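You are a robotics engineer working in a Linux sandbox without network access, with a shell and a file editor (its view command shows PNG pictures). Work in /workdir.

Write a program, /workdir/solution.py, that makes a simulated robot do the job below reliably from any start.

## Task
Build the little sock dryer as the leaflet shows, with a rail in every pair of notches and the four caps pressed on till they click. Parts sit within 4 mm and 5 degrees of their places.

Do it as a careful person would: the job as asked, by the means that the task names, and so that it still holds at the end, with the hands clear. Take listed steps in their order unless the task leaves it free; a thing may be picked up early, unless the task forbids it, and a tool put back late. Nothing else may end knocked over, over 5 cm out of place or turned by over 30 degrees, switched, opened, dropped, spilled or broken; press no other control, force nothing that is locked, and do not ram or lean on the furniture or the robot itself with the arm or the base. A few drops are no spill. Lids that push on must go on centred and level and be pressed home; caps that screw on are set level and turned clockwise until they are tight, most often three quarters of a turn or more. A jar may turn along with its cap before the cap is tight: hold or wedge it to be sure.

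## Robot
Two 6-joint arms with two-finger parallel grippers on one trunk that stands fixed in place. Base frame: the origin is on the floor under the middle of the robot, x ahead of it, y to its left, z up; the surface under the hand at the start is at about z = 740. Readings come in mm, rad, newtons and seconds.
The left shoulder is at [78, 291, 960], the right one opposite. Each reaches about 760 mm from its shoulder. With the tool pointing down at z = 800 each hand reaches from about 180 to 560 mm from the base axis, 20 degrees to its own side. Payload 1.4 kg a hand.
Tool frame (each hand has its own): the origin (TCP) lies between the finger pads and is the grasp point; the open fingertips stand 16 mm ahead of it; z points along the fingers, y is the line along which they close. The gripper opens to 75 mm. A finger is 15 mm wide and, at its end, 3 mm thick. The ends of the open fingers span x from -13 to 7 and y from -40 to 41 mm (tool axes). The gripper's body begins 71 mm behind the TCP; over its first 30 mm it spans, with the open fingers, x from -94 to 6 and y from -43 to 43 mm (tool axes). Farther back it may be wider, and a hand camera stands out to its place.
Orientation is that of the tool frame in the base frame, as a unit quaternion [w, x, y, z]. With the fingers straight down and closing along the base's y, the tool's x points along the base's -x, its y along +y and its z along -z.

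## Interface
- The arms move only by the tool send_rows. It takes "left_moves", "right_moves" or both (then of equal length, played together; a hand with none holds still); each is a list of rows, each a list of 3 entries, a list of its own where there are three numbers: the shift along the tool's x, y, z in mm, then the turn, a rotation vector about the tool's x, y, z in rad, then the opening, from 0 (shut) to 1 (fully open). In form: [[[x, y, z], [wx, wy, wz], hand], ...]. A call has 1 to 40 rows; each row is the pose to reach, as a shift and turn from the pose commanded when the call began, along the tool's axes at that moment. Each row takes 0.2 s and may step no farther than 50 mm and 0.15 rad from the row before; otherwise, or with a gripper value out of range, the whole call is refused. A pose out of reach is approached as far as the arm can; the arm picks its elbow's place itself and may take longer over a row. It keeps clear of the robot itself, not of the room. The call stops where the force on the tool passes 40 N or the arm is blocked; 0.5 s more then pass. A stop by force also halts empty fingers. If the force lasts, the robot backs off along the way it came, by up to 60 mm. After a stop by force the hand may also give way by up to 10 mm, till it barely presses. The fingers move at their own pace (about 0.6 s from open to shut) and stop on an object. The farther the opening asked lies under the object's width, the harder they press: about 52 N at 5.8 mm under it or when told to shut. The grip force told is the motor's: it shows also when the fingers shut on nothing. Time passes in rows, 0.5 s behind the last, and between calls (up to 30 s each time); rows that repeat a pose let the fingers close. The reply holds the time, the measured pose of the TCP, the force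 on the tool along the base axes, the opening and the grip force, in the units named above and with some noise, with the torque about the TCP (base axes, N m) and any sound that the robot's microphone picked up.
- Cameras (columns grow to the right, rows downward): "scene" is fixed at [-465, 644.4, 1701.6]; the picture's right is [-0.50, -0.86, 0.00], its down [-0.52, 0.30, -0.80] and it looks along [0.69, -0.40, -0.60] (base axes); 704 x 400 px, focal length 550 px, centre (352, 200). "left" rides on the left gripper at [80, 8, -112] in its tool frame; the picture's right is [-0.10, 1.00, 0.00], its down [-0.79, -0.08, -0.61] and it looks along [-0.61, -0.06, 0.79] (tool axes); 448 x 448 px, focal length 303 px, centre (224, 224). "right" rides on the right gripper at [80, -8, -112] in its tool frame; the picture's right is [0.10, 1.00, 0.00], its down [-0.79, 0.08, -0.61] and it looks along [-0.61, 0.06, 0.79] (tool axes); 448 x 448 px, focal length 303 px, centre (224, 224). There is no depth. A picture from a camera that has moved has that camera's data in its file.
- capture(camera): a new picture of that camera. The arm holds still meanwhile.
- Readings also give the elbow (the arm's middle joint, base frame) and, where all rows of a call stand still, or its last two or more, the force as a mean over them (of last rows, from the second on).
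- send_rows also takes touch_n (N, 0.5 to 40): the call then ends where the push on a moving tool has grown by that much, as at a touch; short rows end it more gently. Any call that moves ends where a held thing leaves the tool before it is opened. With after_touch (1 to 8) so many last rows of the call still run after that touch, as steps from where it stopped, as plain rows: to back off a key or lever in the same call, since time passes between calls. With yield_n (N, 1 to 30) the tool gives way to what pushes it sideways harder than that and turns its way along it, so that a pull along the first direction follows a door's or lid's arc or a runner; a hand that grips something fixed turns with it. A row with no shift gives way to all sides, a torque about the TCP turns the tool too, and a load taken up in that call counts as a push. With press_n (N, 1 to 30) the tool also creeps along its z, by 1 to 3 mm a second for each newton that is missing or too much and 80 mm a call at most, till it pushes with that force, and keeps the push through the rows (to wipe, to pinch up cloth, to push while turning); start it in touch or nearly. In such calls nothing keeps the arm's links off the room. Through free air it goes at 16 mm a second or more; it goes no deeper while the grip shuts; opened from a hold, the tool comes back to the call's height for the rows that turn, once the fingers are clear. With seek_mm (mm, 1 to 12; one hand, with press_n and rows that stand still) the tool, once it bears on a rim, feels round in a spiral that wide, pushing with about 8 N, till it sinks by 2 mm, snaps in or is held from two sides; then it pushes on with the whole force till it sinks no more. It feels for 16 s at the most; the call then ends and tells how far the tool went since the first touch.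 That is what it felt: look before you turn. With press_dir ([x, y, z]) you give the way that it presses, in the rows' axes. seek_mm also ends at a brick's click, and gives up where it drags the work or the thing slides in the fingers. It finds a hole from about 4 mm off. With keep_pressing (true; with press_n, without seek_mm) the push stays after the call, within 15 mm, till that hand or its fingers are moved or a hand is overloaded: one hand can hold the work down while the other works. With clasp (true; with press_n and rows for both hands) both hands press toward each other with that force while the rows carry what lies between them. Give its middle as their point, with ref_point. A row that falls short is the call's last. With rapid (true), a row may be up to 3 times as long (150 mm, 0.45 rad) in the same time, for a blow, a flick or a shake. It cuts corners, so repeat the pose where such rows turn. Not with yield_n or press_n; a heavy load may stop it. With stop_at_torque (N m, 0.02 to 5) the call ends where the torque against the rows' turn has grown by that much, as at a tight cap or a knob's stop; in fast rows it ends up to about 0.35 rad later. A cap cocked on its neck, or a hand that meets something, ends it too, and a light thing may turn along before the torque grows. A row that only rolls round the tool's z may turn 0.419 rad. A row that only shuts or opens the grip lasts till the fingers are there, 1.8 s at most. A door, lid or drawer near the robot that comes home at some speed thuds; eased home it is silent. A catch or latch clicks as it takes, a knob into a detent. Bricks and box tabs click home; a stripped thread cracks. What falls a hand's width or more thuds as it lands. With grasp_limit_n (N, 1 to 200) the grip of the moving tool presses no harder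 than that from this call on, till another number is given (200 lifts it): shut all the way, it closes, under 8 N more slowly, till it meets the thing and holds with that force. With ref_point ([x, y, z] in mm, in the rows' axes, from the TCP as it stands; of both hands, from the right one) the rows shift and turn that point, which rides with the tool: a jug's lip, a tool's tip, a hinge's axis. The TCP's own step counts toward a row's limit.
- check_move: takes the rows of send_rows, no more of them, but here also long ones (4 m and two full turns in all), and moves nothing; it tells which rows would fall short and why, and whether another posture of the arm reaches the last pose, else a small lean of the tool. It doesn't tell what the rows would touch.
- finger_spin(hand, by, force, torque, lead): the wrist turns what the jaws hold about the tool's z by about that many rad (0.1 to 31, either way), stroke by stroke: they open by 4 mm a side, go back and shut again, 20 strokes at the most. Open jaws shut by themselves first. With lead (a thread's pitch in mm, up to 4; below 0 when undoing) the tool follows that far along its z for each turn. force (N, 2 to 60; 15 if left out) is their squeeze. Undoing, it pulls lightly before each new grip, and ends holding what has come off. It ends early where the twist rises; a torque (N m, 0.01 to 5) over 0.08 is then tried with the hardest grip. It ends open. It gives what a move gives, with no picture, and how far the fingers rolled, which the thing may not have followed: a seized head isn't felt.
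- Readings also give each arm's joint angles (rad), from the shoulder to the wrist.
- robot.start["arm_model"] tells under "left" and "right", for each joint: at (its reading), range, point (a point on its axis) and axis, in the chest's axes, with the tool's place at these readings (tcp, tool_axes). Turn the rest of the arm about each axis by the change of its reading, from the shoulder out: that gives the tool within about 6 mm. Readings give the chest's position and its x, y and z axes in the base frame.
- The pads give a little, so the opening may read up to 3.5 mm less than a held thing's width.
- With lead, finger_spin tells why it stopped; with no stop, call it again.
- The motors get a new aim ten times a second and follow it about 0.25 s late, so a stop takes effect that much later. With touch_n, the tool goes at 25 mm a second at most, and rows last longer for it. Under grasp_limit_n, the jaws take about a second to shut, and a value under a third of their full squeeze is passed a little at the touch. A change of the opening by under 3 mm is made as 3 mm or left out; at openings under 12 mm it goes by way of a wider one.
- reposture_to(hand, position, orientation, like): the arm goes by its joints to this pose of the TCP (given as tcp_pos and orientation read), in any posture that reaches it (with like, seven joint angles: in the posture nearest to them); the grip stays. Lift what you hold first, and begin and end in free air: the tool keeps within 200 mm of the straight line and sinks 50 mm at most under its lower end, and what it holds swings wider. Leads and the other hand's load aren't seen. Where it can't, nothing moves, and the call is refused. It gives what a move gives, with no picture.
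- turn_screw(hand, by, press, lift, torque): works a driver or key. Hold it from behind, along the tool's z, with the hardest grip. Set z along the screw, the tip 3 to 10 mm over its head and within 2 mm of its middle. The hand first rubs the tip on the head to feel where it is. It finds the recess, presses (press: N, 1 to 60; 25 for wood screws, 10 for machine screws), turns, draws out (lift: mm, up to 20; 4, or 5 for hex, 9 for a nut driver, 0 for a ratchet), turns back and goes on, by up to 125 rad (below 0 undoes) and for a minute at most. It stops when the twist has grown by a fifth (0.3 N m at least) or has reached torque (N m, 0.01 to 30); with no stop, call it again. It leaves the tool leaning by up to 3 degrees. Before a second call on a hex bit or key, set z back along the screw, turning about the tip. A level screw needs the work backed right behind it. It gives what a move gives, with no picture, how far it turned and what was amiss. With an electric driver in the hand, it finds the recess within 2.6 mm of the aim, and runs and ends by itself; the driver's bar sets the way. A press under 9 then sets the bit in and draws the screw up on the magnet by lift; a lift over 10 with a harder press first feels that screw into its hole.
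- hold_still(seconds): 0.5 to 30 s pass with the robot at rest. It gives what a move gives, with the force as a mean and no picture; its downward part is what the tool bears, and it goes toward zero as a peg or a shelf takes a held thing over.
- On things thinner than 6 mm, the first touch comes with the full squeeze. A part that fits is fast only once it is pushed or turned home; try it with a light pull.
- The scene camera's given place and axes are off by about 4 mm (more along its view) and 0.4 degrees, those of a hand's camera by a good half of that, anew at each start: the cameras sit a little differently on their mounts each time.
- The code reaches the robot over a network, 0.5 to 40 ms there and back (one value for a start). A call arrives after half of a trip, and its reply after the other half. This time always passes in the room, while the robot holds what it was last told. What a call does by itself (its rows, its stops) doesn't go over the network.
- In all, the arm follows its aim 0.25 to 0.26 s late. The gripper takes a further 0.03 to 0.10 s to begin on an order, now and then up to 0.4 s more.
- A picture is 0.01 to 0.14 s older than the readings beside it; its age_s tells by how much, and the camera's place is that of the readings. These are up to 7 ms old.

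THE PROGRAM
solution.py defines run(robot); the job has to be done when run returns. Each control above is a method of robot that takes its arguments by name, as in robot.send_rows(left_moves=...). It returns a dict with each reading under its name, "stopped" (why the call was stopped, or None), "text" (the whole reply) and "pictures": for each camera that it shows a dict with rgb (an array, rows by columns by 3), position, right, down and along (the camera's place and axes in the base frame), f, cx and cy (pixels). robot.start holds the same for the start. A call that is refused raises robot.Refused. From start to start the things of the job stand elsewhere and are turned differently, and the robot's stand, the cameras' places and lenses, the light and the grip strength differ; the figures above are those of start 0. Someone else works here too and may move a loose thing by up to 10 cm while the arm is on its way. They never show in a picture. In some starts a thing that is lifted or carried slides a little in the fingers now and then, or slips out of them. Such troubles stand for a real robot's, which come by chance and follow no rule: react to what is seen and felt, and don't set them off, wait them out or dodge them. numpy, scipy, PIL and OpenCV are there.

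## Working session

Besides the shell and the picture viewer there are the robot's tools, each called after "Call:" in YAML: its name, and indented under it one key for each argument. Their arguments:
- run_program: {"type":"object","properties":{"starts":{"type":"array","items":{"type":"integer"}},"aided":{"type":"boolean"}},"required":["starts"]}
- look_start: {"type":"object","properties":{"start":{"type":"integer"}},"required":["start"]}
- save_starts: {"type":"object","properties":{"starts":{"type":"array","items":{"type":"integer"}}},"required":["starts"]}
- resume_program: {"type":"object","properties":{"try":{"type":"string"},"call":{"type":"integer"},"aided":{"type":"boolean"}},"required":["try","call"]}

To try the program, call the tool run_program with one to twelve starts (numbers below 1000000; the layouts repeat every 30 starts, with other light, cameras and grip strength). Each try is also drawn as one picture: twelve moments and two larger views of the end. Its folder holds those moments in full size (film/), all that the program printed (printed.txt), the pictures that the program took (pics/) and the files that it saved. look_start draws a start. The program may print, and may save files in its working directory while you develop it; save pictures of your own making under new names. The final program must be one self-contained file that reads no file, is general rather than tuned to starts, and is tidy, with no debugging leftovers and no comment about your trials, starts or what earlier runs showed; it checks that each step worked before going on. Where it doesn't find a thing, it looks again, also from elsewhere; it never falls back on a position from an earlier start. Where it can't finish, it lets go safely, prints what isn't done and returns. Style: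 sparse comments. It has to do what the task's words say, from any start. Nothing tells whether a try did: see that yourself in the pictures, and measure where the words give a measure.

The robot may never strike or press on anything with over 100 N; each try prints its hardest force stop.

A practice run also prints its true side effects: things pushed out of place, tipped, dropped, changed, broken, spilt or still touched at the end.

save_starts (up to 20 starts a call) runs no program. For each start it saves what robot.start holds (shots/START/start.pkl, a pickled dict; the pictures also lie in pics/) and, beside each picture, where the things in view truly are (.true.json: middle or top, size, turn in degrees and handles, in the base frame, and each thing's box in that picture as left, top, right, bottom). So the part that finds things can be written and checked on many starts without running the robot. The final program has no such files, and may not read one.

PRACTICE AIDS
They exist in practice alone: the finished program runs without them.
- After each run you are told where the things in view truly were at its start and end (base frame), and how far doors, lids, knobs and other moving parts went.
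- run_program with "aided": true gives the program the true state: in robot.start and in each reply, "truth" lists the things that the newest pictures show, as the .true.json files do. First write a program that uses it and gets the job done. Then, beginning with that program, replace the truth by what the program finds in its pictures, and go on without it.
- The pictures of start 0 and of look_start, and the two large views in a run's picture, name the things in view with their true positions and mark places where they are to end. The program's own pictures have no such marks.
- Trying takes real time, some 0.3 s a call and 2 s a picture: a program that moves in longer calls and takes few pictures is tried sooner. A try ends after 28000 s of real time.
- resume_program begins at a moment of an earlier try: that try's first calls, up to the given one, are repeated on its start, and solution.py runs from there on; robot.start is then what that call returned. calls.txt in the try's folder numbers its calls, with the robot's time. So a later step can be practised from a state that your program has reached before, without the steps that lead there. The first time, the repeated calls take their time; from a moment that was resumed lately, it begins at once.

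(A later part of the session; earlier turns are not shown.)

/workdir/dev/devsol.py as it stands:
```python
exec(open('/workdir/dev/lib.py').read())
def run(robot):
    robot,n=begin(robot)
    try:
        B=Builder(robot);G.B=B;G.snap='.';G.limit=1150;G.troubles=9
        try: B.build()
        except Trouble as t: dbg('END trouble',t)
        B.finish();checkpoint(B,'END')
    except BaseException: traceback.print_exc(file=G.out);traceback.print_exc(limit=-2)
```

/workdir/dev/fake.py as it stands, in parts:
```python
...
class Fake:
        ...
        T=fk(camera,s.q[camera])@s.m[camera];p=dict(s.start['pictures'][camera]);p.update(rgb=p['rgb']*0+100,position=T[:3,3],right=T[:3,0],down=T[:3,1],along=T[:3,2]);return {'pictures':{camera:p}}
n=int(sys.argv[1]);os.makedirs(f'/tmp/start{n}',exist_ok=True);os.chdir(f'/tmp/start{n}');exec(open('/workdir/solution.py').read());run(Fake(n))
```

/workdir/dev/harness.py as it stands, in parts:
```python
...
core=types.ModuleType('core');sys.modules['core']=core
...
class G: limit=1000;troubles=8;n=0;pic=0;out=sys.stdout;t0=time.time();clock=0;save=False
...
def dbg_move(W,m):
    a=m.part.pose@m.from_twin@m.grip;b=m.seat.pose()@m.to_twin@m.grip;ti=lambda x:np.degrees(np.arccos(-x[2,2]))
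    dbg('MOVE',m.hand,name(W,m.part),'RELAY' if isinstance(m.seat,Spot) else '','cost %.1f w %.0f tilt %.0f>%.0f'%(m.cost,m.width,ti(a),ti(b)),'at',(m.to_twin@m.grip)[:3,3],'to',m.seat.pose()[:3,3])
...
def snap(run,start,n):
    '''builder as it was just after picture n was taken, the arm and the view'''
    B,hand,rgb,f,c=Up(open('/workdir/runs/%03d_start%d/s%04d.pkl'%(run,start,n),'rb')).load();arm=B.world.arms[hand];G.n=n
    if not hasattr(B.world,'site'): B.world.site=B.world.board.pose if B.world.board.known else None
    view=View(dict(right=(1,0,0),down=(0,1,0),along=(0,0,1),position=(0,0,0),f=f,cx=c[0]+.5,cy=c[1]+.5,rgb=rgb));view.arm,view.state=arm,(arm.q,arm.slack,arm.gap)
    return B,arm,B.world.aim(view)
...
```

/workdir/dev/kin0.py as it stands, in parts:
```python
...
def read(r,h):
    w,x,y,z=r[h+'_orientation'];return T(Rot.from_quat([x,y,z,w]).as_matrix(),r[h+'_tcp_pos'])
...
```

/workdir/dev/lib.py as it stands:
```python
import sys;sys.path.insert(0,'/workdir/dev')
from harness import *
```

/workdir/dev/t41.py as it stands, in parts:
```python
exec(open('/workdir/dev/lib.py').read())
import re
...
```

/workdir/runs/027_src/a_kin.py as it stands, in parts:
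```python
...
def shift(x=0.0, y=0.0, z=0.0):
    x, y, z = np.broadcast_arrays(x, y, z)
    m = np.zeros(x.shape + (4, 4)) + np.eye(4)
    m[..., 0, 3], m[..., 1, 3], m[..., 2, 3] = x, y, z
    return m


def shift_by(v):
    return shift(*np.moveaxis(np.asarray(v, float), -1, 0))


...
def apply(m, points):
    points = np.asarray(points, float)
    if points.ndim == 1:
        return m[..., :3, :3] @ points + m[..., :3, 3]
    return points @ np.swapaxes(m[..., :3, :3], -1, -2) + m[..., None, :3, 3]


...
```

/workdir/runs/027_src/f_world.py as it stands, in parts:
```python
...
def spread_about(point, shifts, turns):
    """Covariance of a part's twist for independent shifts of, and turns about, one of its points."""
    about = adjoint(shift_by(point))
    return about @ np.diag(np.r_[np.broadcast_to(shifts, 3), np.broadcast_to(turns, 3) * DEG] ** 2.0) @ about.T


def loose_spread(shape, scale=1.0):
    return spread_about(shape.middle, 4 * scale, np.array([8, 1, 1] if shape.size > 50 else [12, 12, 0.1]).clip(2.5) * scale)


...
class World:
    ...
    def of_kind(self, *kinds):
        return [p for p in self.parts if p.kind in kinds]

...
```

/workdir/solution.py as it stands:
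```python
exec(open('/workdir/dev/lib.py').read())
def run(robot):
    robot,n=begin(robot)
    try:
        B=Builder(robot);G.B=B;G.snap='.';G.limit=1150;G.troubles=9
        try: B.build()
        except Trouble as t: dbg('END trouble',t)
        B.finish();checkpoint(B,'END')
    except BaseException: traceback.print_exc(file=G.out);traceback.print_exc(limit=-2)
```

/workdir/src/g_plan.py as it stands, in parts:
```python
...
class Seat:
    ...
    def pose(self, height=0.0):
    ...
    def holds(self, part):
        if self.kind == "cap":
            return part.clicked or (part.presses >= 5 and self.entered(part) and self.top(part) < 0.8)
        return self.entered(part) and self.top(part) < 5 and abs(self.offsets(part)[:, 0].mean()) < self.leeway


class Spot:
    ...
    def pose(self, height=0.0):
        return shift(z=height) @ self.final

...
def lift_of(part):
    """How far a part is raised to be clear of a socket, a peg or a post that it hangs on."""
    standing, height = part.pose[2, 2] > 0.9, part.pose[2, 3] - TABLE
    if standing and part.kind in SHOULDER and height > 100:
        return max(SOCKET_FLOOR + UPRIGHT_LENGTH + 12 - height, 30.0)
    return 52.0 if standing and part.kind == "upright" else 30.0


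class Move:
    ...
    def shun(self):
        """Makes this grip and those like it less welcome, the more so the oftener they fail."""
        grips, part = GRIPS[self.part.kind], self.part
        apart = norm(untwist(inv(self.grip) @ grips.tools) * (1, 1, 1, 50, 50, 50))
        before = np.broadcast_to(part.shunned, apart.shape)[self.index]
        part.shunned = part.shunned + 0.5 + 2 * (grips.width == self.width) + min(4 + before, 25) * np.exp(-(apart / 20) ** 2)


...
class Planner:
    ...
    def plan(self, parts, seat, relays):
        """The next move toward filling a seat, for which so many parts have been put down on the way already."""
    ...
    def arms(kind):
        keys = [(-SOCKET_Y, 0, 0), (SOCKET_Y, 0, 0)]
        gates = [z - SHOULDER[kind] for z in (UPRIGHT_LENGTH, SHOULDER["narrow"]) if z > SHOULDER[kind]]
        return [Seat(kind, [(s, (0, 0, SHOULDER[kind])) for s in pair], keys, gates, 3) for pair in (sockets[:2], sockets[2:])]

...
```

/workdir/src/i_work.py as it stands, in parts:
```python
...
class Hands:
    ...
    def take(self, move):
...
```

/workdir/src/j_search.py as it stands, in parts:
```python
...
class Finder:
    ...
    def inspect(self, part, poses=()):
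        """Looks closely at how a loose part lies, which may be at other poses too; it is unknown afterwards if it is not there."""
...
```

```bash
cd /workdir && cat > dev/t42.py <<'E'
exec(open('/workdir/dev/lib.py').read())
np.set_printoptions(precision=1,suppress=True,linewidth=200)
G.out=sys.stdout
def load(run,start,ns):
    B,arm,v=snap(run,start,ns[-1]);views=[]
    for n in ns[:-1]:
        _,a,w=snap(run,start,n);w.arm=B.world.arms[a.hand];views.append(w)
    return B,views+[v]
B,views=load(27,150,[665,667,669]);W=B.world;p=W.of_kind('narrow')[1];p.blocking=False
B.finder.close_views=lambda *a:views
t=time.time();B.finder.inspect(p);print(p.known,p.middle,time.time()-t)
# hung on one post
B,views=load(27,150,[723,724]);W=B.world;p=W.of_kind('narrow')[1];seat=B.move.seat
B.finder.close_views=lambda *a:views
p.put(None,p.pose,loose_spread(p.shape));B.finder.inspect(p,[seat.pose(h) for h in np.arange(0,seat.gates[0]+12,12)]);print(p.known,p.middle,seat.holds(p),lift_of(p))
m=B.planner.plan([p],seat,0);core.dbg_move(W,m)
E
python3 dev/t42.py 2>&1 | cut -c1-150 | tail -70
```

```text
[667] guess narrow 0.10/142 [425.7  41.3 759.1] [-0.1  1.  -0. ] yaw -8
[667] guess narrow 0.50/723 [418.9  54.5 751.1] [-0.  1.  0.] yaw -7
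[667] guess narrow 0.21/306 [378.3  52.4 757.3] [-0.2 -0.1  1. ] yaw 3
[667] guess narrow 0.26/399 [377.3  50.7 761.2] [-0.2  1.   0.1] yaw 2
[667] guess narrow 0.24/339 [378.1  47.7 764.8] [ 0.2  0.2 -1. ] yaw -174
[667] guess narrow 0.50/716 [418.9  54.6 751. ] [-0.  1.  0.] yaw -7
[667] guess narrow 0.19/264 [478.5  46.8 750.9] [-0.  1.  0.] yaw -7
[667] guess narrow 0.51/720 [418.9  54.6 751. ] [-0.  1.  0.] yaw -7
[667] guess narrow 0.97/1403 [359.5  62.1 751.3] [0. 1. 0.] yaw -7
[667] guess narrow 0.97/1399 [359.5  62.1 751.3] [0. 1. 0.] yaw -7
[667] guess narrow 0.82/1137 [359.5  62.1 751.3] [ 0. -1. -0.] yaw -8
[667] see r ba0:0.97/866 bo0:0.92/355 tr0:0.80/33 up1:1.00/38 up3:0.99/125 wi1:1.00/78 na1:0.98/588 ra5:0.91/59
[667] see r ba0:0.97/805 bo0:0.96/254 tr0:0.90/150 na1:0.97/461 ra0:0.23/31 ra4:0.32/64 ra5:1.00/104 ca3:1.00/41
[667] see r ba0:0.89/1028 bo0:0.94/429 tr0:0.58/190 up0:0.72/68 up1:0.95/83 up2:0.64/33 up3:0.86/106 wi0:0.73/136 wi1:1.00/48 na1:0.98/373 ra3:0.75/44
True [359.5  62.3 751.6] 5.544563055038452
[723] guess narrow 0.70/694 [354.  203.  977.4] [-0.  0.  1.] yaw -91
[723] guess narrow 0.70/686 [353.9 203.  977.4] [-0.  0.  1.] yaw -91
[723] guess narrow 0.70/685 [353.9 203.  977.4] [-0.  0.  1.] yaw -91
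[723] guess narrow 0.69/698 [354.  203.1 977.4] [-0.  0.  1.] yaw -92
[723] guess narrow 0.18/179 [343.1 201.7 988.4] [-0.  0.  1.] yaw -90
[723] guess narrow 0.04/41 [ 360.1  204.7 1022.2] [-0.   0.3  0.9] yaw -89
[723] guess narrow 0.70/688 [353.9 203.  977.4] [-0.  0.  1.] yaw -91
[723] guess narrow 0.98/1068 [352.9 143.1 975.2] [-0.  0.  1.] yaw -91
[723] guess narrow 0.98/1066 [352.9 143.1 975.2] [-0.  0.  1.] yaw -91
[723] guess narrow 0.70/688 [353.9 203.  977.4] [-0.  0.  1.] yaw -91
[723] guess narrow 0.98/1066 [352.9 143.1 975.2] [-0.  0.  1.] yaw -91
[723] guess narrow 0.78/825 [352.9 143.  975.2] [-0. -0. -1.] yaw -91
[723] see l ba0:0.94/601 bo0:0.89/247 up0:0.92/109 up1:0.91/84 up2:0.90/244 up3:0.87/221 wi0:0.94/341 wi1:0.94/328 na0:0.99/241 na1:0.96/356 ra3:1.00/
[723] see r bo0:0.98/128 up1:0.85/89 up3:0.88/112 wi0:0.88/321 wi1:0.93/526 na1:0.98/721 ra3:0.77/64 ra4:0.88/215 ra5:0.89/196 ra6:0.74/42 ra7:0.91/19
True [352.8 143.2 975.2] False 48.81298453263139
[723] MOVE left na1  cost 4.8 w 12 tilt 28>30 at [57.8  0.  15.7] to [353.4 201.5 963.2]
```

```bash
cd /workdir && cat > dev/t43.py <<'E'
src=open('/workdir/dev/fake.py').read();exec(src[:src.index('n=int(sys.argv')])
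np.set_printoptions(precision=1,suppress=True,linewidth=200)
B,arm,v=snap(27,175,477);W=B.world;G.out=sys.stdout
p=W.of_kind('narrow')[1];p.put(None,shift(402.1,-421.3,751.4)@inv(shift_by(apply(B.move.seat.rest@np.eye(4),[0,0,0])*0))@np.eye(4),0) if 0 else None
p.put(None,B.move.seat.rest,spread_about((0,0,0),1,1));p.blocking=False;p.sure=True
F=Fake(25);F.q={h:a.q for h,a in W.arms.items()};F.c={h:a.command for h,a in W.arms.items()}
W.robot=F
for a in W.arms.values(): a.robot=F
B.hands.sight=lambda *a:None
seat=[s for s in B.steps[3] if s.part is None][0]
for k in range(4):
    m=B.planner.plan([p],seat,1);core.dbg_move(W,m)
    if k==0:
        try: B.hands.take(m)
        except Trouble as t: print(t)
    m.shun()
E
python3 dev/t43.py 2>&1 | cut -c1-150 | tail -30; cat /tmp/p2a.txt | cut -c1-300
```

```text
[477] MOVE right na1 RELAY cost 33.4 w 26 tilt 10>10 at [-58.2   9.4  13. ] to [ 543.5 -250.9  762.4]
[477] travel left 2 clear 40
[477] travel right 5 clear 17
[477] take at [ 0.6  1.3  0.5  0.  -0.1  0.1]
[477] gap 11 26.0
the narrow was not gripped
[477] MOVE right na1 RELAY cost 39.5 w 26 tilt 10>10 at [-68.2   9.4  13. ] to [260.6 -26.2 751.4]
[477] MOVE right na1 RELAY cost 48.9 w 10 tilt 1>1 at [69.2 12.  27.3] to [ 559.3 -237.1  762.4]
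[477] MOVE right na1 RELAY cost 53.8 w 26 tilt 20>20 at [-59.8   8.5  13. ] to [ 509.1 -252.1  762.4]
25 42s bL~3(w12,0>0) base [404.  51.] 133 | nR~32(w10,26>26) cR18(w17,15>90) cL~22(w17,20>45) cR~28(w17,25>28)
10 44s bL~19(w26,0>0) base [478.  59.] 164 | wL19(w10,58>58) nR~33(w10,52>38) nR~27(w10,45>45) cL~19(w17,40>25)
0 41s bL~20(w12,15>15) base [433. 155.] -15 | nL15(w10,46>46) cL~27(w17,20>45) cR16(w17,0>90)
```

```bash
cd /workdir && sleep 45; cat /tmp/p2a.txt | cut -c1-300; pkill -f dev/p2.py; cp -r src runs/028_src; cp dev/devsol.py solution.py
```

```text
25 42s bL~3(w12,0>0) base [404.  51.] 133 | nR~32(w10,26>26) cR18(w17,15>90) cL~22(w17,20>45) cR~28(w17,25>28)
10 44s bL~19(w26,0>0) base [478.  59.] 164 | wL19(w10,58>58) nR~33(w10,52>38) nR~27(w10,45>45) cL~19(w17,40>25)
0 41s bL~20(w12,15>15) base [433. 155.] -15 | nL15(w10,46>46) cL~27(w17,20>45) cR16(w17,0>90)
4 41s bL~8(w12,0>0) bL~6(w12,0>0) base [335. 133.] -18 | wL16(w10,26>26) wL15(w10,33>32) nL15(w10,33>32) cL~23(w17,30>35) cR~27(w17,20>45)
```

Call:
run_program:
  starts: [205,180,190,184,197,194,183,202,193,188]

```text
start 205: the program ran to its end; ended at 1626 s after 731 calls; force stops 0; side effects: none; picture: runs/028_start205/film.png
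truly, at the start (base frame, mm): dryer base middle [485.0, 57.0, 760.0], turned 104.0 degrees; drying rail middle [498.0, 505.0, 771.0], turned -8.0 degrees; drying rail middle [493.0, 475.0, 771.0], turned -8.0 degrees; drying rail middle [489.0, 445.0, 771.0], turned -8.0 degrees; drying rail middle [485.0, 416.0, 771.0], turned -8.0 degrees; drying rail middle [480.0, 386.0, 771.0], turned -8.0 degrees; drying rail middle [476.0, 356.0, 771.0], turned -8.0 degrees; drying rail middle [472.0, 327.0, 771.0], turned -8.0 degrees; drying rail middle [467.0, 297.0, 771.0], turned -8.0 degrees; dryer upright middle [340.0, -370.0, 876.0], turned -90.0 degrees; dryer upright middle [410.0, -370.0, 876.0], turned -90.0 degrees; dryer upright middle [480.0, -370.0, 876.0], turned -90.0 degrees; dryer upright middle [550.0, -370.0, 876.0], turned -90.0 degrees; wide dryer arm middle [445.0, -175.0, 764.0], turned 0.0 degrees; wide dryer arm middle [445.0, -218.0, 764.0], turned 0.0 degrees; narrow dryer arm middle [630.0, -355.0, 752.0], turned -83.0 degrees
truly, at the end (base frame, mm): dryer base middle [430.0, 56.0, 760.0], turned 136.0 degrees; drying rail middle [471.0, 99.0, 980.0], turned -44.0 degrees; drying rail middle [429.0, 56.0, 980.0], turned -44.0 degrees; drying rail middle [388.0, 12.0, 980.0], turned -44.0 degrees; drying rail middle [363.0, -12.0, 880.0], turned -44.0 degrees; drying rail middle [388.0, 12.0, 880.0], turned -44.0 degrees; drying rail middle [429.0, 56.0, 880.0], turned -44.0 degrees; drying rail middle [470.0, 100.0, 880.0], turned -44.0 degrees; drying rail middle [496.0, 124.0, 880.0], turned -44.0 degrees; dryer upright middle [543.0, -15.0, 873.0], turned -45.0 degrees; dryer upright middle [357.0, 168.0, 873.0], turned -11.0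 degrees; dryer upright middle [502.0, -56.0, 873.0], turned -45.0 degrees; dryer upright middle [316.0, 126.0, 873.0], turned -12.0 degrees; wide dryer arm middle [523.0, -35.0, 876.0], turned 46.0 degrees; wide dryer arm middle [336.0, 147.0, 876.0], turned 46.0 degrees; narrow dryer arm middle [336.0, 147.0, 976.0], turned 46.0 degrees
The sock dryer is built.

start 180: the program ran to its end; ended at 1645 s after 764 calls; force stops 0; side effects: none; picture: runs/028_start180/film.png
truly, at the start (base frame, mm): dryer base middle [541.0, 163.0, 760.0], turned 9.0 degrees; drying rail middle [494.0, 565.0, 771.0], turned 16.0 degrees; drying rail middle [502.0, 536.0, 771.0], turned 16.0 degrees; drying rail middle [510.0, 508.0, 771.0], turned 16.0 degrees; drying rail middle [518.0, 479.0, 771.0], turned 16.0 degrees; drying rail middle [526.0, 450.0, 771.0], turned 16.0 degrees; drying rail middle [534.0, 421.0, 771.0], turned 16.0 degrees; drying rail middle [542.0, 392.0, 771.0], turned 16.0 degrees; drying rail middle [550.0, 363.0, 771.0], turned 16.0 degrees; dryer upright middle [390.0, -220.0, 876.0], turned -90.0 degrees; dryer upright middle [460.0, -220.0, 876.0], turned -90.0 degrees; dryer upright middle [530.0, -220.0, 876.0], turned -90.0 degrees; dryer upright middle [600.0, -220.0, 876.0], turned -90.0 degrees; wide dryer arm middle [495.0, -25.0, 764.0], turned 0.0 degrees; wide dryer arm middle [495.0, -68.0, 764.0], turned 0.0 degrees; narrow dryer arm middle [495.0, -111.0, 764.0], turned 0.0 degrees
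truly, at the end (base frame, mm): dryer base middle [457.0, 134.0, 760.0], turned -5.0 degrees; drying rail middle [463.0, 193.0, 980.0], turned -5.0 degrees; drying rail middle [456.0, 134.0, 980.0], turned -5.0 degrees; drying rail middle [450.0, 75.0, 980.0], turned -5.0 degrees; drying rail middle [461.0, 194.0, 880.0], turned -5.0 degrees; drying rail middle [453.0, 74.0, 880.0], turned -5.0 degrees; drying rail middle [448.0, 39.0, 880.0], turned -5.0 degrees; drying rail middle [457.0, 134.0, 880.0], turned -5.0 degrees; drying rail middle [465.0, 228.0, 880.0], turned -5.0 degrees; dryer upright middle [589.0, 151.0, 873.0], turned -53.0 degrees; dryer upright middle [583.0, 94.0, 873.0], turned -63.0 degrees; dryer upright middle [330.0, 174.0, 873.0], turned -50.0 degrees; dryer upright middle [325.0, 116.0, 873.0], turned -51.0 degrees; wide dryer arm middle [327.0, 145.0, 876.0], turned 85.0 degrees; wide dryer arm middle [586.0, 122.0, 876.0], turned 84.0 degrees; narrow dryer arm middle [586.0, 123.0, 976.0], turned 85.0 degrees
The sock dryer is built.

start 190: the program ran to its end; ended at 1869 s after 848 calls; force stops 0; side effects: none; picture: runs/028_start190/film.png
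truly, at the start (base frame, mm): dryer base middle [591.0, 13.0, 760.0], turned 179.0 degrees; drying rail middle [485.0, 442.0, 771.0], turned 25.0 degrees; drying rail middle [498.0, 415.0, 771.0], turned 25.0 degrees; drying rail middle [511.0, 388.0, 771.0], turned 25.0 degrees; drying rail middle [523.0, 360.0, 771.0], turned 25.0 degrees; drying rail middle [536.0, 333.0, 771.0], turned 25.0 degrees; drying rail middle [548.0, 306.0, 771.0], turned 25.0 degrees; drying rail middle [561.0, 279.0, 771.0], turned 25.0 degrees; drying rail middle [574.0, 251.0, 771.0], turned 25.0 degrees; dryer upright middle [440.0, -370.0, 876.0], turned -90.0 degrees; dryer upright middle [510.0, -370.0, 876.0], turned -90.0 degrees; dryer upright middle [580.0, -370.0, 876.0], turned -90.0 degrees; dryer upright middle [650.0, -370.0, 876.0], turned -90.0 degrees; wide dryer arm middle [545.0, -175.0, 764.0], turned 0.0 degrees; wide dryer arm middle [545.0, -218.0, 764.0], turned 0.0 degrees; narrow dryer arm middle [696.0, -295.0, 764.0], turned -91.0 degrees
truly, at the end (base frame, mm): dryer base middle [510.0, 22.0, 760.0], turned 164.0 degrees; drying rail middle [536.0, 114.0, 880.0], turned -16.0 degrees; drying rail middle [494.0, -36.0, 980.0], turned -16.0 degrees; drying rail middle [509.0, 22.0, 980.0], turned -16.0 degrees; drying rail middle [526.0, 80.0, 980.0], turned -16.0 degrees; drying rail middle [485.0, -69.0, 880.0], turned -16.0 degrees; drying rail middle [492.0, -35.0, 880.0], turned -16.0 degrees; drying rail middle [525.0, 80.0, 880.0], turned -16.0 degrees; drying rail middle [510.0, 22.0, 880.0], turned -16.0 degrees; dryer upright middle [643.0, 15.0, 873.0], turned -61.0 degrees; dryer upright middle [627.0, -41.0, 873.0], turned -47.0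 degrees; dryer upright middle [392.0, 85.0, 873.0], turned -30.0 degrees; dryer upright middle [377.0, 30.0, 873.0], turned -46.0 degrees; wide dryer arm middle [635.0, -13.0, 876.0], turned 75.0 degrees; wide dryer arm middle [384.0, 57.0, 876.0], turned 74.0 degrees; narrow dryer arm middle [384.0, 57.0, 976.0], turned -105.0 degrees
The sock dryer is built.

start 184: the program ran to its end; ended at 1592 s after 681 calls; force stops 0; side effects: none; picture: runs/028_start184/film.png
truly, at the start (base frame, mm): dryer base middle [494.0, 122.0, 760.0], turned -88.0 degrees; drying rail middle [430.0, 652.0, 771.0], turned 2.0 degrees; drying rail middle [431.0, 622.0, 771.0], turned 2.0 degrees; drying rail middle [432.0, 592.0, 771.0], turned 2.0 degrees; drying rail middle [433.0, 562.0, 771.0], turned 2.0 degrees; drying rail middle [434.0, 532.0, 771.0], turned 2.0 degrees; drying rail middle [435.0, 502.0, 771.0], turned 2.0 degrees; drying rail middle [436.0, 472.0, 771.0], turned 2.0 degrees; drying rail middle [436.0, 442.0, 771.0], turned 2.0 degrees; dryer upright middle [290.0, -270.0, 876.0], turned -90.0 degrees; dryer upright middle [360.0, -270.0, 876.0], turned -90.0 degrees; dryer upright middle [430.0, -270.0, 876.0], turned -90.0 degrees; dryer upright middle [500.0, -270.0, 876.0], turned -90.0 degrees; wide dryer arm middle [395.0, -75.0, 764.0], turned 0.0 degrees; wide dryer arm middle [395.0, -118.0, 764.0], turned 0.0 degrees; narrow dryer arm middle [395.0, -161.0, 764.0], turned 0.0 degrees
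truly, at the end (base frame, mm): dryer base middle [362.0, 139.0, 760.0], turned -34.0 degrees; drying rail middle [328.0, 90.0, 980.0], turned -34.0 degrees; drying rail middle [361.0, 140.0, 980.0], turned -34.0 degrees; drying rail middle [396.0, 188.0, 980.0], turned -34.0 degrees; drying rail middle [329.0, 90.0, 880.0], turned -34.0 degrees; drying rail middle [414.0, 219.0, 880.0], turned -34.0 degrees; drying rail middle [395.0, 190.0, 880.0], turned -34.0 degrees; drying rail middle [308.0, 62.0, 880.0], turned -34.0 degrees; drying rail middle [362.0, 139.0, 880.0], turned -34.0 degrees; dryer upright middle [486.0, 91.0, 873.0], turned -48.0 degrees; dryer upright middle [270.0, 236.0, 873.0], turned -92.0 degrees; dryer upright middle [454.0, 43.0, 873.0], turned -49.0 degrees; dryer upright middle [238.0, 188.0, 873.0], turned -19.0 degrees; wide dryer arm middle [254.0, 212.0, 876.0], turned 56.0 degrees; wide dryer arm middle [470.0, 67.0, 876.0], turned 56.0 degrees; narrow dryer arm middle [469.0, 67.0, 976.0], turned 56.0 degrees
The sock dryer is built.

start 197: the program ran to its end; ended at 1611 s after 715 calls; force stops 0; side effects: none; picture: runs/028_start197/film.png
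truly, at the start (base frame, mm): dryer base middle [478.0, 196.0, 760.0], turned -88.0 degrees; drying rail middle [447.0, 655.0, 771.0], turned -9.0 degrees; drying rail middle [437.0, 596.0, 771.0], turned -9.0 degrees; drying rail middle [433.0, 566.0, 771.0], turned -9.0 degrees; drying rail middle [428.0, 537.0, 771.0], turned -9.0 degrees; drying rail middle [423.0, 507.0, 771.0], turned -9.0 degrees; drying rail middle [418.0, 477.0, 771.0], turned -9.0 degrees; drying rail middle [414.0, 448.0, 771.0], turned -9.0 degrees; dryer upright middle [340.0, -221.0, 876.0], turned -87.0 degrees; dryer upright middle [410.0, -220.0, 876.0], turned -90.0 degrees; dryer upright middle [480.0, -220.0, 876.0], turned -90.0 degrees; dryer upright middle [550.0, -220.0, 876.0], turned -90.0 degrees; wide dryer arm middle [445.0, -25.0, 764.0], turned 0.0 degrees; wide dryer arm middle [445.0, -68.0, 764.0], turned 0.0 degrees; narrow dryer arm middle [629.0, -55.0, 752.0], turned 88.0 degrees; narrow dryer arm middle [445.0, -154.0, 764.0], turned 0.0 degrees
truly, at the end (base frame, mm): dryer base middle [424.0, 178.0, 760.0], turned -31.0 degrees; drying rail middle [474.0, 258.0, 880.0], turned -31.0 degrees; drying rail middle [454.0, 229.0, 880.0], turned -31.0 degrees; drying rail middle [423.0, 178.0, 880.0], turned -31.0 degrees; drying rail middle [392.0, 126.0, 980.0], turned -31.0 degrees; drying rail middle [423.0, 178.0, 980.0], turned -31.0 degrees; drying rail middle [455.0, 229.0, 980.0], turned -31.0 degrees; drying rail middle [393.0, 126.0, 880.0], turned -31.0 degrees; drying rail middle [375.0, 96.0, 880.0], turned -31.0 degrees; dryer upright middle [550.0, 136.0, 873.0], turned -42.0 degrees; dryer upright middle [327.0, 269.0, 873.0], turned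 -90.0 degrees; dryer upright middle [521.0, 86.0, 873.0], turned -65.0 degrees; dryer upright middle [297.0, 220.0, 873.0], turned -45.0 degrees; wide dryer arm middle [312.0, 245.0, 876.0], turned 59.0 degrees; wide dryer arm middle [535.0, 111.0, 876.0], turned 59.0 degrees; narrow dryer arm middle [312.0, 245.0, 976.0], turned 59.0 degrees
The sock dryer is built.

start 194: the program ran to its end; ended at 1866 s after 799 calls; force stops 0; side effects: none; picture: runs/028_start194/film.png
truly, at the start (base frame, mm): dryer base middle [452.0, 43.0, 760.0], turned -69.0 degrees; drying rail middle [442.0, 475.0, 771.0], turned -1.0 degrees; drying rail middle [442.0, 445.0, 771.0], turned -1.0 degrees; drying rail middle [441.0, 415.0, 771.0], turned -1.0 degrees; drying rail middle [440.0, 385.0, 771.0], turned -1.0 degrees; drying rail middle [440.0, 355.0, 771.0], turned -1.0 degrees; drying rail middle [439.0, 325.0, 771.0], turned -1.0 degrees; drying rail middle [438.0, 295.0, 771.0], turned -1.0 degrees; drying rail middle [438.0, 265.0, 771.0], turned -1.0 degrees; dryer upright middle [290.0, -370.0, 876.0], turned -90.0 degrees; dryer upright middle [360.0, -370.0, 876.0], turned -90.0 degrees; dryer upright middle [430.0, -370.0, 876.0], turned -90.0 degrees; dryer upright middle [500.0, -370.0, 876.0], turned -90.0 degrees; wide dryer arm middle [395.0, -175.0, 764.0], turned 0.0 degrees; wide dryer arm middle [395.0, -218.0, 764.0], turned 0.0 degrees; narrow dryer arm middle [395.0, -261.0, 764.0], turned 0.0 degrees
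truly, at the end (base frame, mm): dryer base middle [375.0, 46.0, 760.0], turned -36.0 degrees; drying rail middle [340.0, -3.0, 980.0], turned -36.0 degrees; drying rail middle [411.0, 94.0, 980.0], turned -36.0 degrees; drying rail middle [375.0, 45.0, 980.0], turned -36.0 degrees; drying rail middle [376.0, 45.0, 880.0], turned -36.0 degrees; drying rail middle [410.0, 95.0, 880.0], turned -36.0 degrees; drying rail middle [340.0, -3.0, 880.0], turned -36.0 degrees; drying rail middle [319.0, -31.0, 880.0], turned -36.0 degrees; drying rail middle [431.0, 123.0, 880.0], turned -36.0 degrees; dryer upright middle [497.0, -7.0, 873.0], turned -38.0 degrees; dryer upright middle [287.0, 146.0, 873.0], turned -2.0 degrees; dryer upright middle [463.0, -54.0, 873.0], turned -39.0 degrees; dryer upright middle [253.0, 99.0, 873.0], turned -2.0 degrees; wide dryer arm middle [480.0, -31.0, 876.0], turned 54.0 degrees; wide dryer arm middle [270.0, 122.0, 876.0], turned 54.0 degrees; narrow dryer arm middle [480.0, -31.0, 976.0], turned 54.0 degrees
The sock dryer is built.

start 183: the simulator could not run this start; take another

start 202: the program ran to its end; ended at 1376 s after 622 calls; force stops 0; side effects: none; picture: runs/028_start202/film.png
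truly, at the start (base frame, mm): dryer base middle [560.0, 105.0, 760.0], turned -75.0 degrees; drying rail middle [486.0, 615.0, 771.0], turned 6.0 degrees; drying rail middle [489.0, 585.0, 771.0], turned 6.0 degrees; drying rail middle [492.0, 556.0, 771.0], turned 6.0 degrees; drying rail middle [495.0, 526.0, 771.0], turned 6.0 degrees; drying rail middle [498.0, 496.0, 771.0], turned 6.0 degrees; drying rail middle [501.0, 466.0, 771.0], turned 6.0 degrees; drying rail middle [504.0, 436.0, 771.0], turned 6.0 degrees; drying rail middle [507.0, 406.0, 771.0], turned 6.0 degrees; dryer upright middle [390.0, -320.0, 876.0], turned -90.0 degrees; dryer upright middle [460.0, -320.0, 876.0], turned -90.0 degrees; dryer upright middle [530.0, -320.0, 876.0], turned -90.0 degrees; dryer upright middle [600.0, -320.0, 876.0], turned -90.0 degrees; wide dryer arm middle [495.0, -125.0, 764.0], turned 0.0 degrees; wide dryer arm middle [495.0, -168.0, 764.0], turned 0.0 degrees; narrow dryer arm middle [495.0, -211.0, 764.0], turned 0.0 degrees
truly, at the end (base frame, mm): dryer base middle [473.0, 82.0, 760.0], turned -41.0 degrees; drying rail middle [512.0, 128.0, 980.0], turned -41.0 degrees; drying rail middle [473.0, 82.0, 980.0], turned -41.0 degrees; drying rail middle [433.0, 37.0, 980.0], turned -41.0 degrees; drying rail middle [411.0, 10.0, 880.0], turned -41.0 degrees; drying rail middle [434.0, 37.0, 880.0], turned -41.0 degrees; drying rail middle [473.0, 82.0, 880.0], turned -41.0 degrees; drying rail middle [513.0, 127.0, 880.0], turned -41.0 degrees; drying rail middle [536.0, 153.0, 880.0], turned -41.0 degrees; dryer upright middle [590.0, 19.0, 873.0], turned -55.0 degrees; dryer upright middle [394.0, 189.0, 873.0], turned -26.0 degrees; dryer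 upright middle [552.0, -25.0, 873.0], turned -54.0 degrees; dryer upright middle [356.0, 145.0, 873.0], turned -27.0 degrees; wide dryer arm middle [571.0, -3.0, 876.0], turned 49.0 degrees; wide dryer arm middle [375.0, 167.0, 876.0], turned 49.0 degrees; narrow dryer arm middle [571.0, -3.0, 976.0], turned 50.0 degrees
The sock dryer is built.

start 193: the program ran to its end; ended at 1598 s after 702 calls; force stops 0; side effects: none; picture: runs/028_start193/film.png
truly, at the start (base frame, mm): dryer base middle [488.0, 152.0, 760.0], turned -86.0 degrees; drying rail middle [464.0, 609.0, 771.0], turned -14.0 degrees; drying rail middle [457.0, 580.0, 771.0], turned -14.0 degrees; drying rail middle [450.0, 550.0, 771.0], turned -14.0 degrees; drying rail middle [443.0, 521.0, 771.0], turned -14.0 degrees; drying rail middle [436.0, 492.0, 771.0], turned -14.0 degrees; drying rail middle [429.0, 463.0, 771.0], turned -14.0 degrees; drying rail middle [422.0, 434.0, 771.0], turned -14.0 degrees; drying rail middle [415.0, 405.0, 771.0], turned -14.0 degrees; dryer upright middle [340.0, -270.0, 876.0], turned -90.0 degrees; dryer upright middle [410.0, -270.0, 876.0], turned -90.0 degrees; dryer upright middle [480.0, -271.0, 876.0], turned -94.0 degrees; dryer upright middle [550.0, -270.0, 876.0], turned -90.0 degrees; wide dryer arm middle [445.0, -76.0, 764.0], turned 0.0 degrees; wide dryer arm middle [600.0, -232.0, 764.0], turned 80.0 degrees; narrow dryer arm middle [445.0, -162.0, 764.0], turned 0.0 degrees
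truly, at the end (base frame, mm): dryer base middle [400.0, 118.0, 760.0], turned -15.0 degrees; drying rail middle [377.0, 26.0, 880.0], turned -15.0 degrees; drying rail middle [401.0, 118.0, 880.0], turned -15.0 degrees; drying rail middle [385.0, 60.0, 880.0], turned -15.0 degrees; drying rail middle [418.0, 175.0, 880.0], turned -15.0 degrees; drying rail middle [415.0, 176.0, 980.0], turned -15.0 degrees; drying rail middle [385.0, 60.0, 980.0], turned -15.0 degrees; drying rail middle [425.0, 210.0, 880.0], turned -15.0 degrees; drying rail middle [400.0, 118.0, 980.0], turned -15.0 degrees; dryer upright middle [533.0, 112.0, 873.0], turned -47.0 degrees; dryer upright middle [518.0, 56.0, 873.0], turned -46.0 degrees; dryer upright middle [282.0, 180.0, 873.0], turned -33.0 degrees; dryer upright middle [267.0, 124.0, 873.0], turned -30.0 degrees; wide dryer arm middle [526.0, 84.0, 876.0], turned 75.0 degrees; wide dryer arm middle [275.0, 152.0, 876.0], turned 75.0 degrees; narrow dryer arm middle [525.0, 84.0, 976.0], turned 75.0 degrees
The sock dryer is built.

start 188: the program ran to its end; ended at 1600 s after 706 calls; force stops 0; side effects: none; picture: runs/028_start188/film.png
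truly, at the start (base frame, mm): dryer base middle [486.0, 63.0, 760.0], turned -78.0 degrees; drying rail middle [431.0, 546.0, 771.0], turned 3.0 degrees; drying rail middle [432.0, 516.0, 771.0], turned 3.0 degrees; drying rail middle [434.0, 486.0, 771.0], turned 3.0 degrees; drying rail middle [436.0, 456.0, 771.0], turned 3.0 degrees; drying rail middle [437.0, 426.0, 771.0], turned 3.0 degrees; drying rail middle [439.0, 397.0, 771.0], turned 3.0 degrees; drying rail middle [440.0, 367.0, 771.0], turned 3.0 degrees; drying rail middle [442.0, 337.0, 771.0], turned 3.0 degrees; dryer upright middle [342.0, -365.0, 876.0], turned -91.0 degrees; dryer upright middle [412.0, -367.0, 876.0], turned -91.0 degrees; dryer upright middle [482.0, -368.0, 876.0], turned -91.0 degrees; dryer upright middle [552.0, -370.0, 876.0], turned -91.0 degrees; wide dryer arm middle [451.0, -173.0, 764.0], turned -1.0 degrees; wide dryer arm middle [632.0, -341.0, 752.0], turned -92.0 degrees; narrow dryer arm middle [449.0, -259.0, 764.0], turned -1.0 degrees
truly, at the end (base frame, mm): dryer base middle [419.0, 61.0, 760.0], turned -50.0 degrees; drying rail middle [465.0, 99.0, 980.0], turned -50.0 degrees; drying rail middle [418.0, 61.0, 980.0], turned -50.0 degrees; drying rail middle [372.0, 22.0, 980.0], turned -50.0 degrees; drying rail middle [344.0, 1.0, 880.0], turned -50.0 degrees; drying rail middle [372.0, 23.0, 880.0], turned -50.0 degrees; drying rail middle [418.0, 61.0, 880.0], turned -50.0 degrees; drying rail middle [464.0, 100.0, 880.0], turned -50.0 degrees; drying rail middle [491.0, 121.0, 880.0], turned -50.0 degrees; dryer upright middle [358.0, 179.0, 873.0], turned -18.0 degrees; dryer upright middle [524.0, -21.0, 873.0], turned -51.0 degrees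; dryer upright middle [313.0, 142.0, 873.0], turned -18.0 degrees; dryer upright middle [479.0, -58.0, 873.0], turned -65.0 degrees; wide dryer arm middle [336.0, 160.0, 876.0], turned 40.0 degrees; wide dryer arm middle [502.0, -39.0, 876.0], turned -140.0 degrees; narrow dryer arm middle [502.0, -40.0, 976.0], turned 40.0 degrees
The sock dryer is built.
```

```bash
cd /workdir; for d in runs/028_start*/; do echo "== $d snaps: $(grep -c 'heard snap' $d/log.txt 2>/dev/null)"; grep -E "TROUBLE|STUCK|DROPPED|NOTE (landed|far)|STOPPED|REPLY.*(reach|thud|heard [^s])" $d/log.txt 2>/dev/null | sed 's/  */ /g' | cut -c1-75 | tr '\n' ';'; echo; done
```

```text
== runs/028_start180/ snaps: 4
[458] STUCK 36.0;[555] STOPPED stopped in row 7 (left hand): the arm was blocked; the comman;
== runs/028_start184/ snaps: 4
[516] STOPPED stopped in row 8 (right hand): the arm was blocked; the comma;[518] STOPPED stopped in row 8 (right hand): the arm was blocked (hand on s;[544] STOPPED stopped in row 10 (right hand): the arm was blocked; the comm;
== runs/028_start188/ snaps: 4
[172] STUCK 100.0;[181] STUCK 100.0;[419] STOPPED stopped in row 8 (right hand): the held thing left the tool; ;[419] TROUBLE the narrow slipped out of the fingers;[419] DROPPED;[530] STUCK 9.5;
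== runs/028_start190/ snaps: 4
[435] TROUBLE the narrow was not gripped;[613] STOPPED stopped in row 10 (right hand): the arm was blocked; the comm;[646] STOPPED stopped in row 7 (right hand): the arm was blocked; the comma;[677] REPLY left hand out of reach, approached as far as the arm can row 2 ;[679] REPLY left hand out of reach, approached as far as the arm can row 2 ;[681] REPLY left hand out of reach, approached as far as the arm can row 2 ;[694] TROUBLE the cap is not home;
== runs/028_start193/ snaps: 4
[192] NOTE landed [ 9.4 2.6 17.7];[477] REPLY left hand out of reach, approached as far as the arm can row 3 ;
== runs/028_start194/ snaps: 4
[180] TROUBLE the wide is not home;[197] STUCK 100.0;[433] TROUBLE the right arm cannot reach along its way;[434] TROUBLE the right arm cannot reach its goal;[434] TROUBLE the right arm cannot reach its goal;[451] TROUBLE the narrow is not where it was;[477] TROUBLE the right arm cannot reach along its way;[478] TROUBLE the right arm cannot reach its goal;[478] TROUBLE the right arm cannot reach its goal;[513] STUCK 36.0;[701] STUCK 9.5;
== runs/028_start197/ snaps: 4
[32] NOTE far from command [ 11.5 -10.4 25.2 17.6 -18.2 85.6];[178] STUCK 100.0;[189] STUCK 100.0;
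== runs/028_start202/ snaps: 4
[162] STUCK 100.0;[174] STUCK 100.0;[452] STOPPED stopped in row 11 (left hand): the arm was blocked; the comma;
== runs/028_start205/ snaps: 4
[408] STUCK 36.0;[530] STOPPED stopped in row 10 (right hand): the arm was blocked; the comm;
```

```bash
cd /workdir && X="guess|see |watch" W=150 dev/lg 028 194 412 530 | head -100
```

```text
[412] push to -1.5 F 0 [-1.1 0.8 -0.7 -0.2 0.4 0.1] f [5.5 2.3 2.6]
[416] examine 1.33 [-0.4 0.6 -0.3 -0.4 -0.3 0.8] [-0.5 -0.2]
[417] examine 0.76 [-0.4 0.4 -0.3 -0.3 -0.1 0.7] [-0.4 -0.3]
[417] CHECKPOINT narrow clock 920 real 1257 cpu 174
[417] MOVE right na0 cost 3.9 w 12 tilt 36>36 at [-47.3 0. 22. ] to [263.6 114.9 962.9]
[417] travel left 2 clear 40
[418] travel right 4 clear 23
[424] take at [-0.5 0.3 -0.1 -0.1 -0.6 0.1]
[425] gap 11.0 12.0
[426] travel right 5 clear 24
[430] doubt 0.85 misfit [-6.4 9.6 20.5 0.1 15.5 1. ]
[430] travel left 2 clear 26
[432] doubt 0.50 misfit [-8. 9.8 19.8 -0.2 16. 1.1]
[433] TROUBLE the right arm cannot reach along its way
[433] travel left 3 clear 22
[434] TROUBLE the right arm cannot reach its goal
[434] TROUBLE the right arm cannot reach its goal
[434] travel right 6 clear 13
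[438] put down -0.16
[442] travel right 2 clear 40
[444] travel right 2 clear 39
[446] travel right 2 clear 39
[448] MOVE right na0 cost 6.1 w 12 tilt 24>24 at [59.5 0. 23.3] to [265.5 114.4 963. ]
[449] travel right 2 clear 31
[451] TROUBLE the narrow is not where it was
[452] travel right 2 clear 36
[454] travel right 2 clear 40
[456] travel right 2 clear 40
[459] MOVE right na0 cost 12.7 w 12 tilt 36>36 at [-57.3 0. 22. ] to [265.4 114.5 962.9]
[460] travel right 2 clear 29
[465] take at [ 0.1 0.4 1.3 -0.2 0.2 0. ]
[466] gap 11.2 12.0
[467] travel right 3 clear 26
[470] doubt 2.64 misfit [ 3.4 -1.8 40.8 0.2 5.1 -0.6]
[470] travel left 3 clear 22
[472] doubt 2.12 misfit [ 2.5 -1.5 35.7 1.3 7.9 -0.5]
[472] travel left 2 clear 39
[474] doubt 1.31 misfit [ 4.9 0.1 40.2 -0.3 8.5 0. ]
[474] travel left 2 clear 32
[476] doubt 1.12 misfit [ 5. 0.9 40.5 -1.6 8.2 0.2]
[477] TROUBLE the right arm cannot reach along its way
[477] travel left 6 clear 24
[478] TROUBLE the right arm cannot reach its goal
[478] TROUBLE the right arm cannot reach its goal
[478] travel right 9 clear 18
[482] put down -0.46
[486] travel right 2 clear 26
[488] travel right 2 clear 40
[490] travel right 2 clear 40
[492] MOVE right na0 cost 16.5 w 12 tilt 24>24 at [69.5 0. 23.3] to [265.6 117.2 962.8]
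[493] travel right 2 clear 34
[499] take at [-1.9 0.9 -1.5 0. 0.3 0.2]
[500] gap 11.0 12.0
[501] travel right 5 clear 25
[504] doubt 1.69 misfit [ 2.3 2.4 48.8 4. -0.4 -0.6]
[504] travel left 2 clear 36
[506] doubt 0.66 misfit [ 2.6 2.5 49.2 4.1 -0.3 -0.2]
[509] settle 0.92 [ 0.7 -0.1 39.7 0.1 -0. -0.6]
[510] push to 27.7 F 0 [-2.2 0.1 35.8 -0.1 1.4 -0.4] f [1. 2.7 3.8]
[511] push to 27.5 F 0 [-2. 0.3 34.4 -0.1 1.3 -0.4] f [-0.1 -0.6 2.7]
[512] push to 29.4 F 2 [-2.9 0.5 35.4 -0.1 1.4 0. ] f [-1.1 -4.1 0.4]
[513] push to 30.4 F 3 [-2.4 -0.1 34.9 -0. 0.9 0.1] f [-1.3 -4.2 2.5]
[513] STUCK 36.0
[515] doubt 1.64 misfit [-2.3 0.5 44.7 -2.6 0.7 0.5]
[516] doubt 0.76 misfit [-1.8 0. 45. -1.8 0.5 0.8]
[519] settle 0.89 [-0.5 -0.5 42.2 0.3 0.4 0.1]
[520] push to 30.2 F 0 [ 0.4 0.2 28.1 -0.2 -0.3 0.2] f [0.4 4.4 1.8]
[521] push to 12.1 F 0 [ 0.2 -0.5 8.9 0.1 -0.3 0.1] f [1.5 3.4 2. ]
[522] push to -1.5 F 0 [-1.3 -0.4 -0.2 -0. 0.3 0. ] f [1.4 3.2 2.6]
[526] examine 1.13 [ 0.3 1.4 -0.8 -0.3 -0.2 1.2] [-0.9 -0.7]
[527] examine 0.74 [-0. 0.1 -0.3 -0.3 -0.1 0.6] [-0.4 -0.3]
[527] CHECKPOINT cap clock 1200 real 1684 cpu 225
[528] travel left 2 clear 34
[529] travel right 4 clear 23
```

```bash
cd /workdir && X="guess|watch" W=150 dev/lg 028 190 415 437 | head -20;  X="guess|see |watch" W=190 dev/lg 028 190 660 710 | head -50
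```

```text
[415] see l ba0:0.85/1130 bo0:0.64/429 up0:0.76/199 up1:0.82/151 up2:0.88/88 up3:0.72/41 wi0:0.63/358 wi1:0.91/394 na0:0.52/113 ra0:0.83/608 ra4:0.83/
[415] travel right 2 clear 40
[416] travel left 2 clear 30
[418] see l ba0:0.86/1195 bo0:0.75/468 up0:0.87/159 up1:0.74/148 up2:0.81/196 up3:0.96/50 wi0:0.56/349 wi1:0.87/359 na0:0.92/200 na1:0.88/116 ra0:0.98
[418] travel left 2 clear 34
[420] see l ba0:0.90/824 bo0:0.71/336 up0:0.67/61 up1:0.74/141 up2:0.81/288 up3:0.78/184 wi0:0.82/372 wi1:0.84/303 na0:0.82/142 na1:0.72/84 ra0:0.97/5
[420] NOTE audit [4, 4, 4, 4, 4] [1.2 1.6 2.4 1. 1.1]
[420] CHECKPOINT narrow clock 868 real 1184 cpu 179
[420] travel right 2 clear 40
[422] see r bo0:0.64/459 na0:0.95/416
[422] travel right 2 clear 40
[424] see r ba0:0.97/158 bo0:0.75/693 na0:0.98/366
[424] travel right 2 clear 36
[426] see r bo0:0.53/493 na0:0.90/400
[426] see r bo0:0.97/306 na0:0.95/416 na1:0.93/428
[426] see r ba0:0.97/158 bo0:0.95/554 na0:0.98/366 na1:0.90/481
[426] see r bo0:0.76/341 na0:0.90/400 na1:0.96/487
[426] MOVE right na0 RELAY cost 31.9 w 12 tilt 0>0 at [-56.5 0. 25. ] to [ 457.3 -258. 751. ]
[427] travel right 2 clear 29
[429] see r ba0:1.00/95 bo0:0.94/670 na0:0.92/587 ca1:1.00/124
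[660] take at [-0.4 -0.7 -0.6 -0.3 -0.3 -0.2]
[661] gap 15.8 16.8
[662] travel left 5 clear 23
[665] doubt 1.01 misfit [ 1. 0.2 23.9 -0. 0.1 -0.7]
[666] travel right 2 clear 35
[669] doubt 0.59 misfit [ 0.7 -0. 22.9 -0. 0.1 -0.7]
[672] settle 0.87 [ 0.7 -0.4 13.9 0. 0. -0.4]
[673] push to 1.9 F 0 [-1.1 0.9 4.5 0. 0.2 -0.1] f [ 0.6 -2.9 1.3]
[674] push to 1.0 F 0 [-1.1 0.9 4.4 0. 0.2 -0. ] f [ 1.1 -2.8 1.3]
[675] push to 1.0 F 2 [ 1. 0.5 -0.1 0. -0.5 -0.1] f [-0.8 -0.4 1.9]
[676] push to -1.1 F 8 [ 1.4 0.4 -2. -0. -0.5 -0. ] f [ 1.8 -2.9 8.3]
[677] REPLY left hand out of reach, approached as far as the arm can row 2 (row 2: the arm would meet the other arm; short by 15.0 mm and 0.052 rad)
[679] REPLY left hand out of reach, approached as far as the arm can row 2 (row 2: the arm would meet the other arm; short by 4.0 mm and 0.017 rad)
[681] REPLY left hand out of reach, approached as far as the arm can row 2 (row 2: the arm would meet the other arm; short by 15.0 mm and 0.052 rad)
[686] examine 2.66 [-0.2 -0.7 1.3 -0. 0.2 0.3] [1.3]
[687] examine 1.39 [-0.3 -0.6 1.3 -0. 0.5 0.3] [1.3]
[687] travel right 4 clear 26
[690] examine 1.17 [-0.4 -0.5 1.4 -0. 0.6 0.4] [1.4]
[691] travel left 4 clear 14
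[694] examine 0.58 [-0.4 -0.6 1.5 -0. 0.3 0. ] [1.5]
[694] TROUBLE the cap is not home
[694] MOVE left ca3 cost 16.6 w 17 tilt 20>20 at [ 5.8 0. 19.5] to [389.5 77. 989.3]
[695] travel right 2 clear 40
[696] travel left 3 clear 22
[700] take at [ 0.6 1.3 -0.7 0. 0.3 0.3]
[701] gap 15.6 16.8
[702] push to 0.3 F 8 [-0.6 -0.4 0.3 -0. 0. -0.2] f [-1.7 -0.4 6.2]
[703] push to -0.7 F 11 [-3.6 0.2 0. -0. 0.7 -0.1] f [ 1.3 -1.2 13. ]
[704] REPLY heard snap
[704] push to -1.0 F 14 [-0. -0.5 -2. 0. -0. -0.1] f [ 2.8 -1.2 17.3]
[707] CHECKPOINT cap clock 1584 real 2151 cpu 346
[707] MOVE right ca2 RELAY cost 22.5 w 17 tilt 27>20 at [-12.6 0. 8.1] to [ 422. -288.1 759.4]
[708] travel left 2 clear 26
[709] travel right 2 clear 34
```

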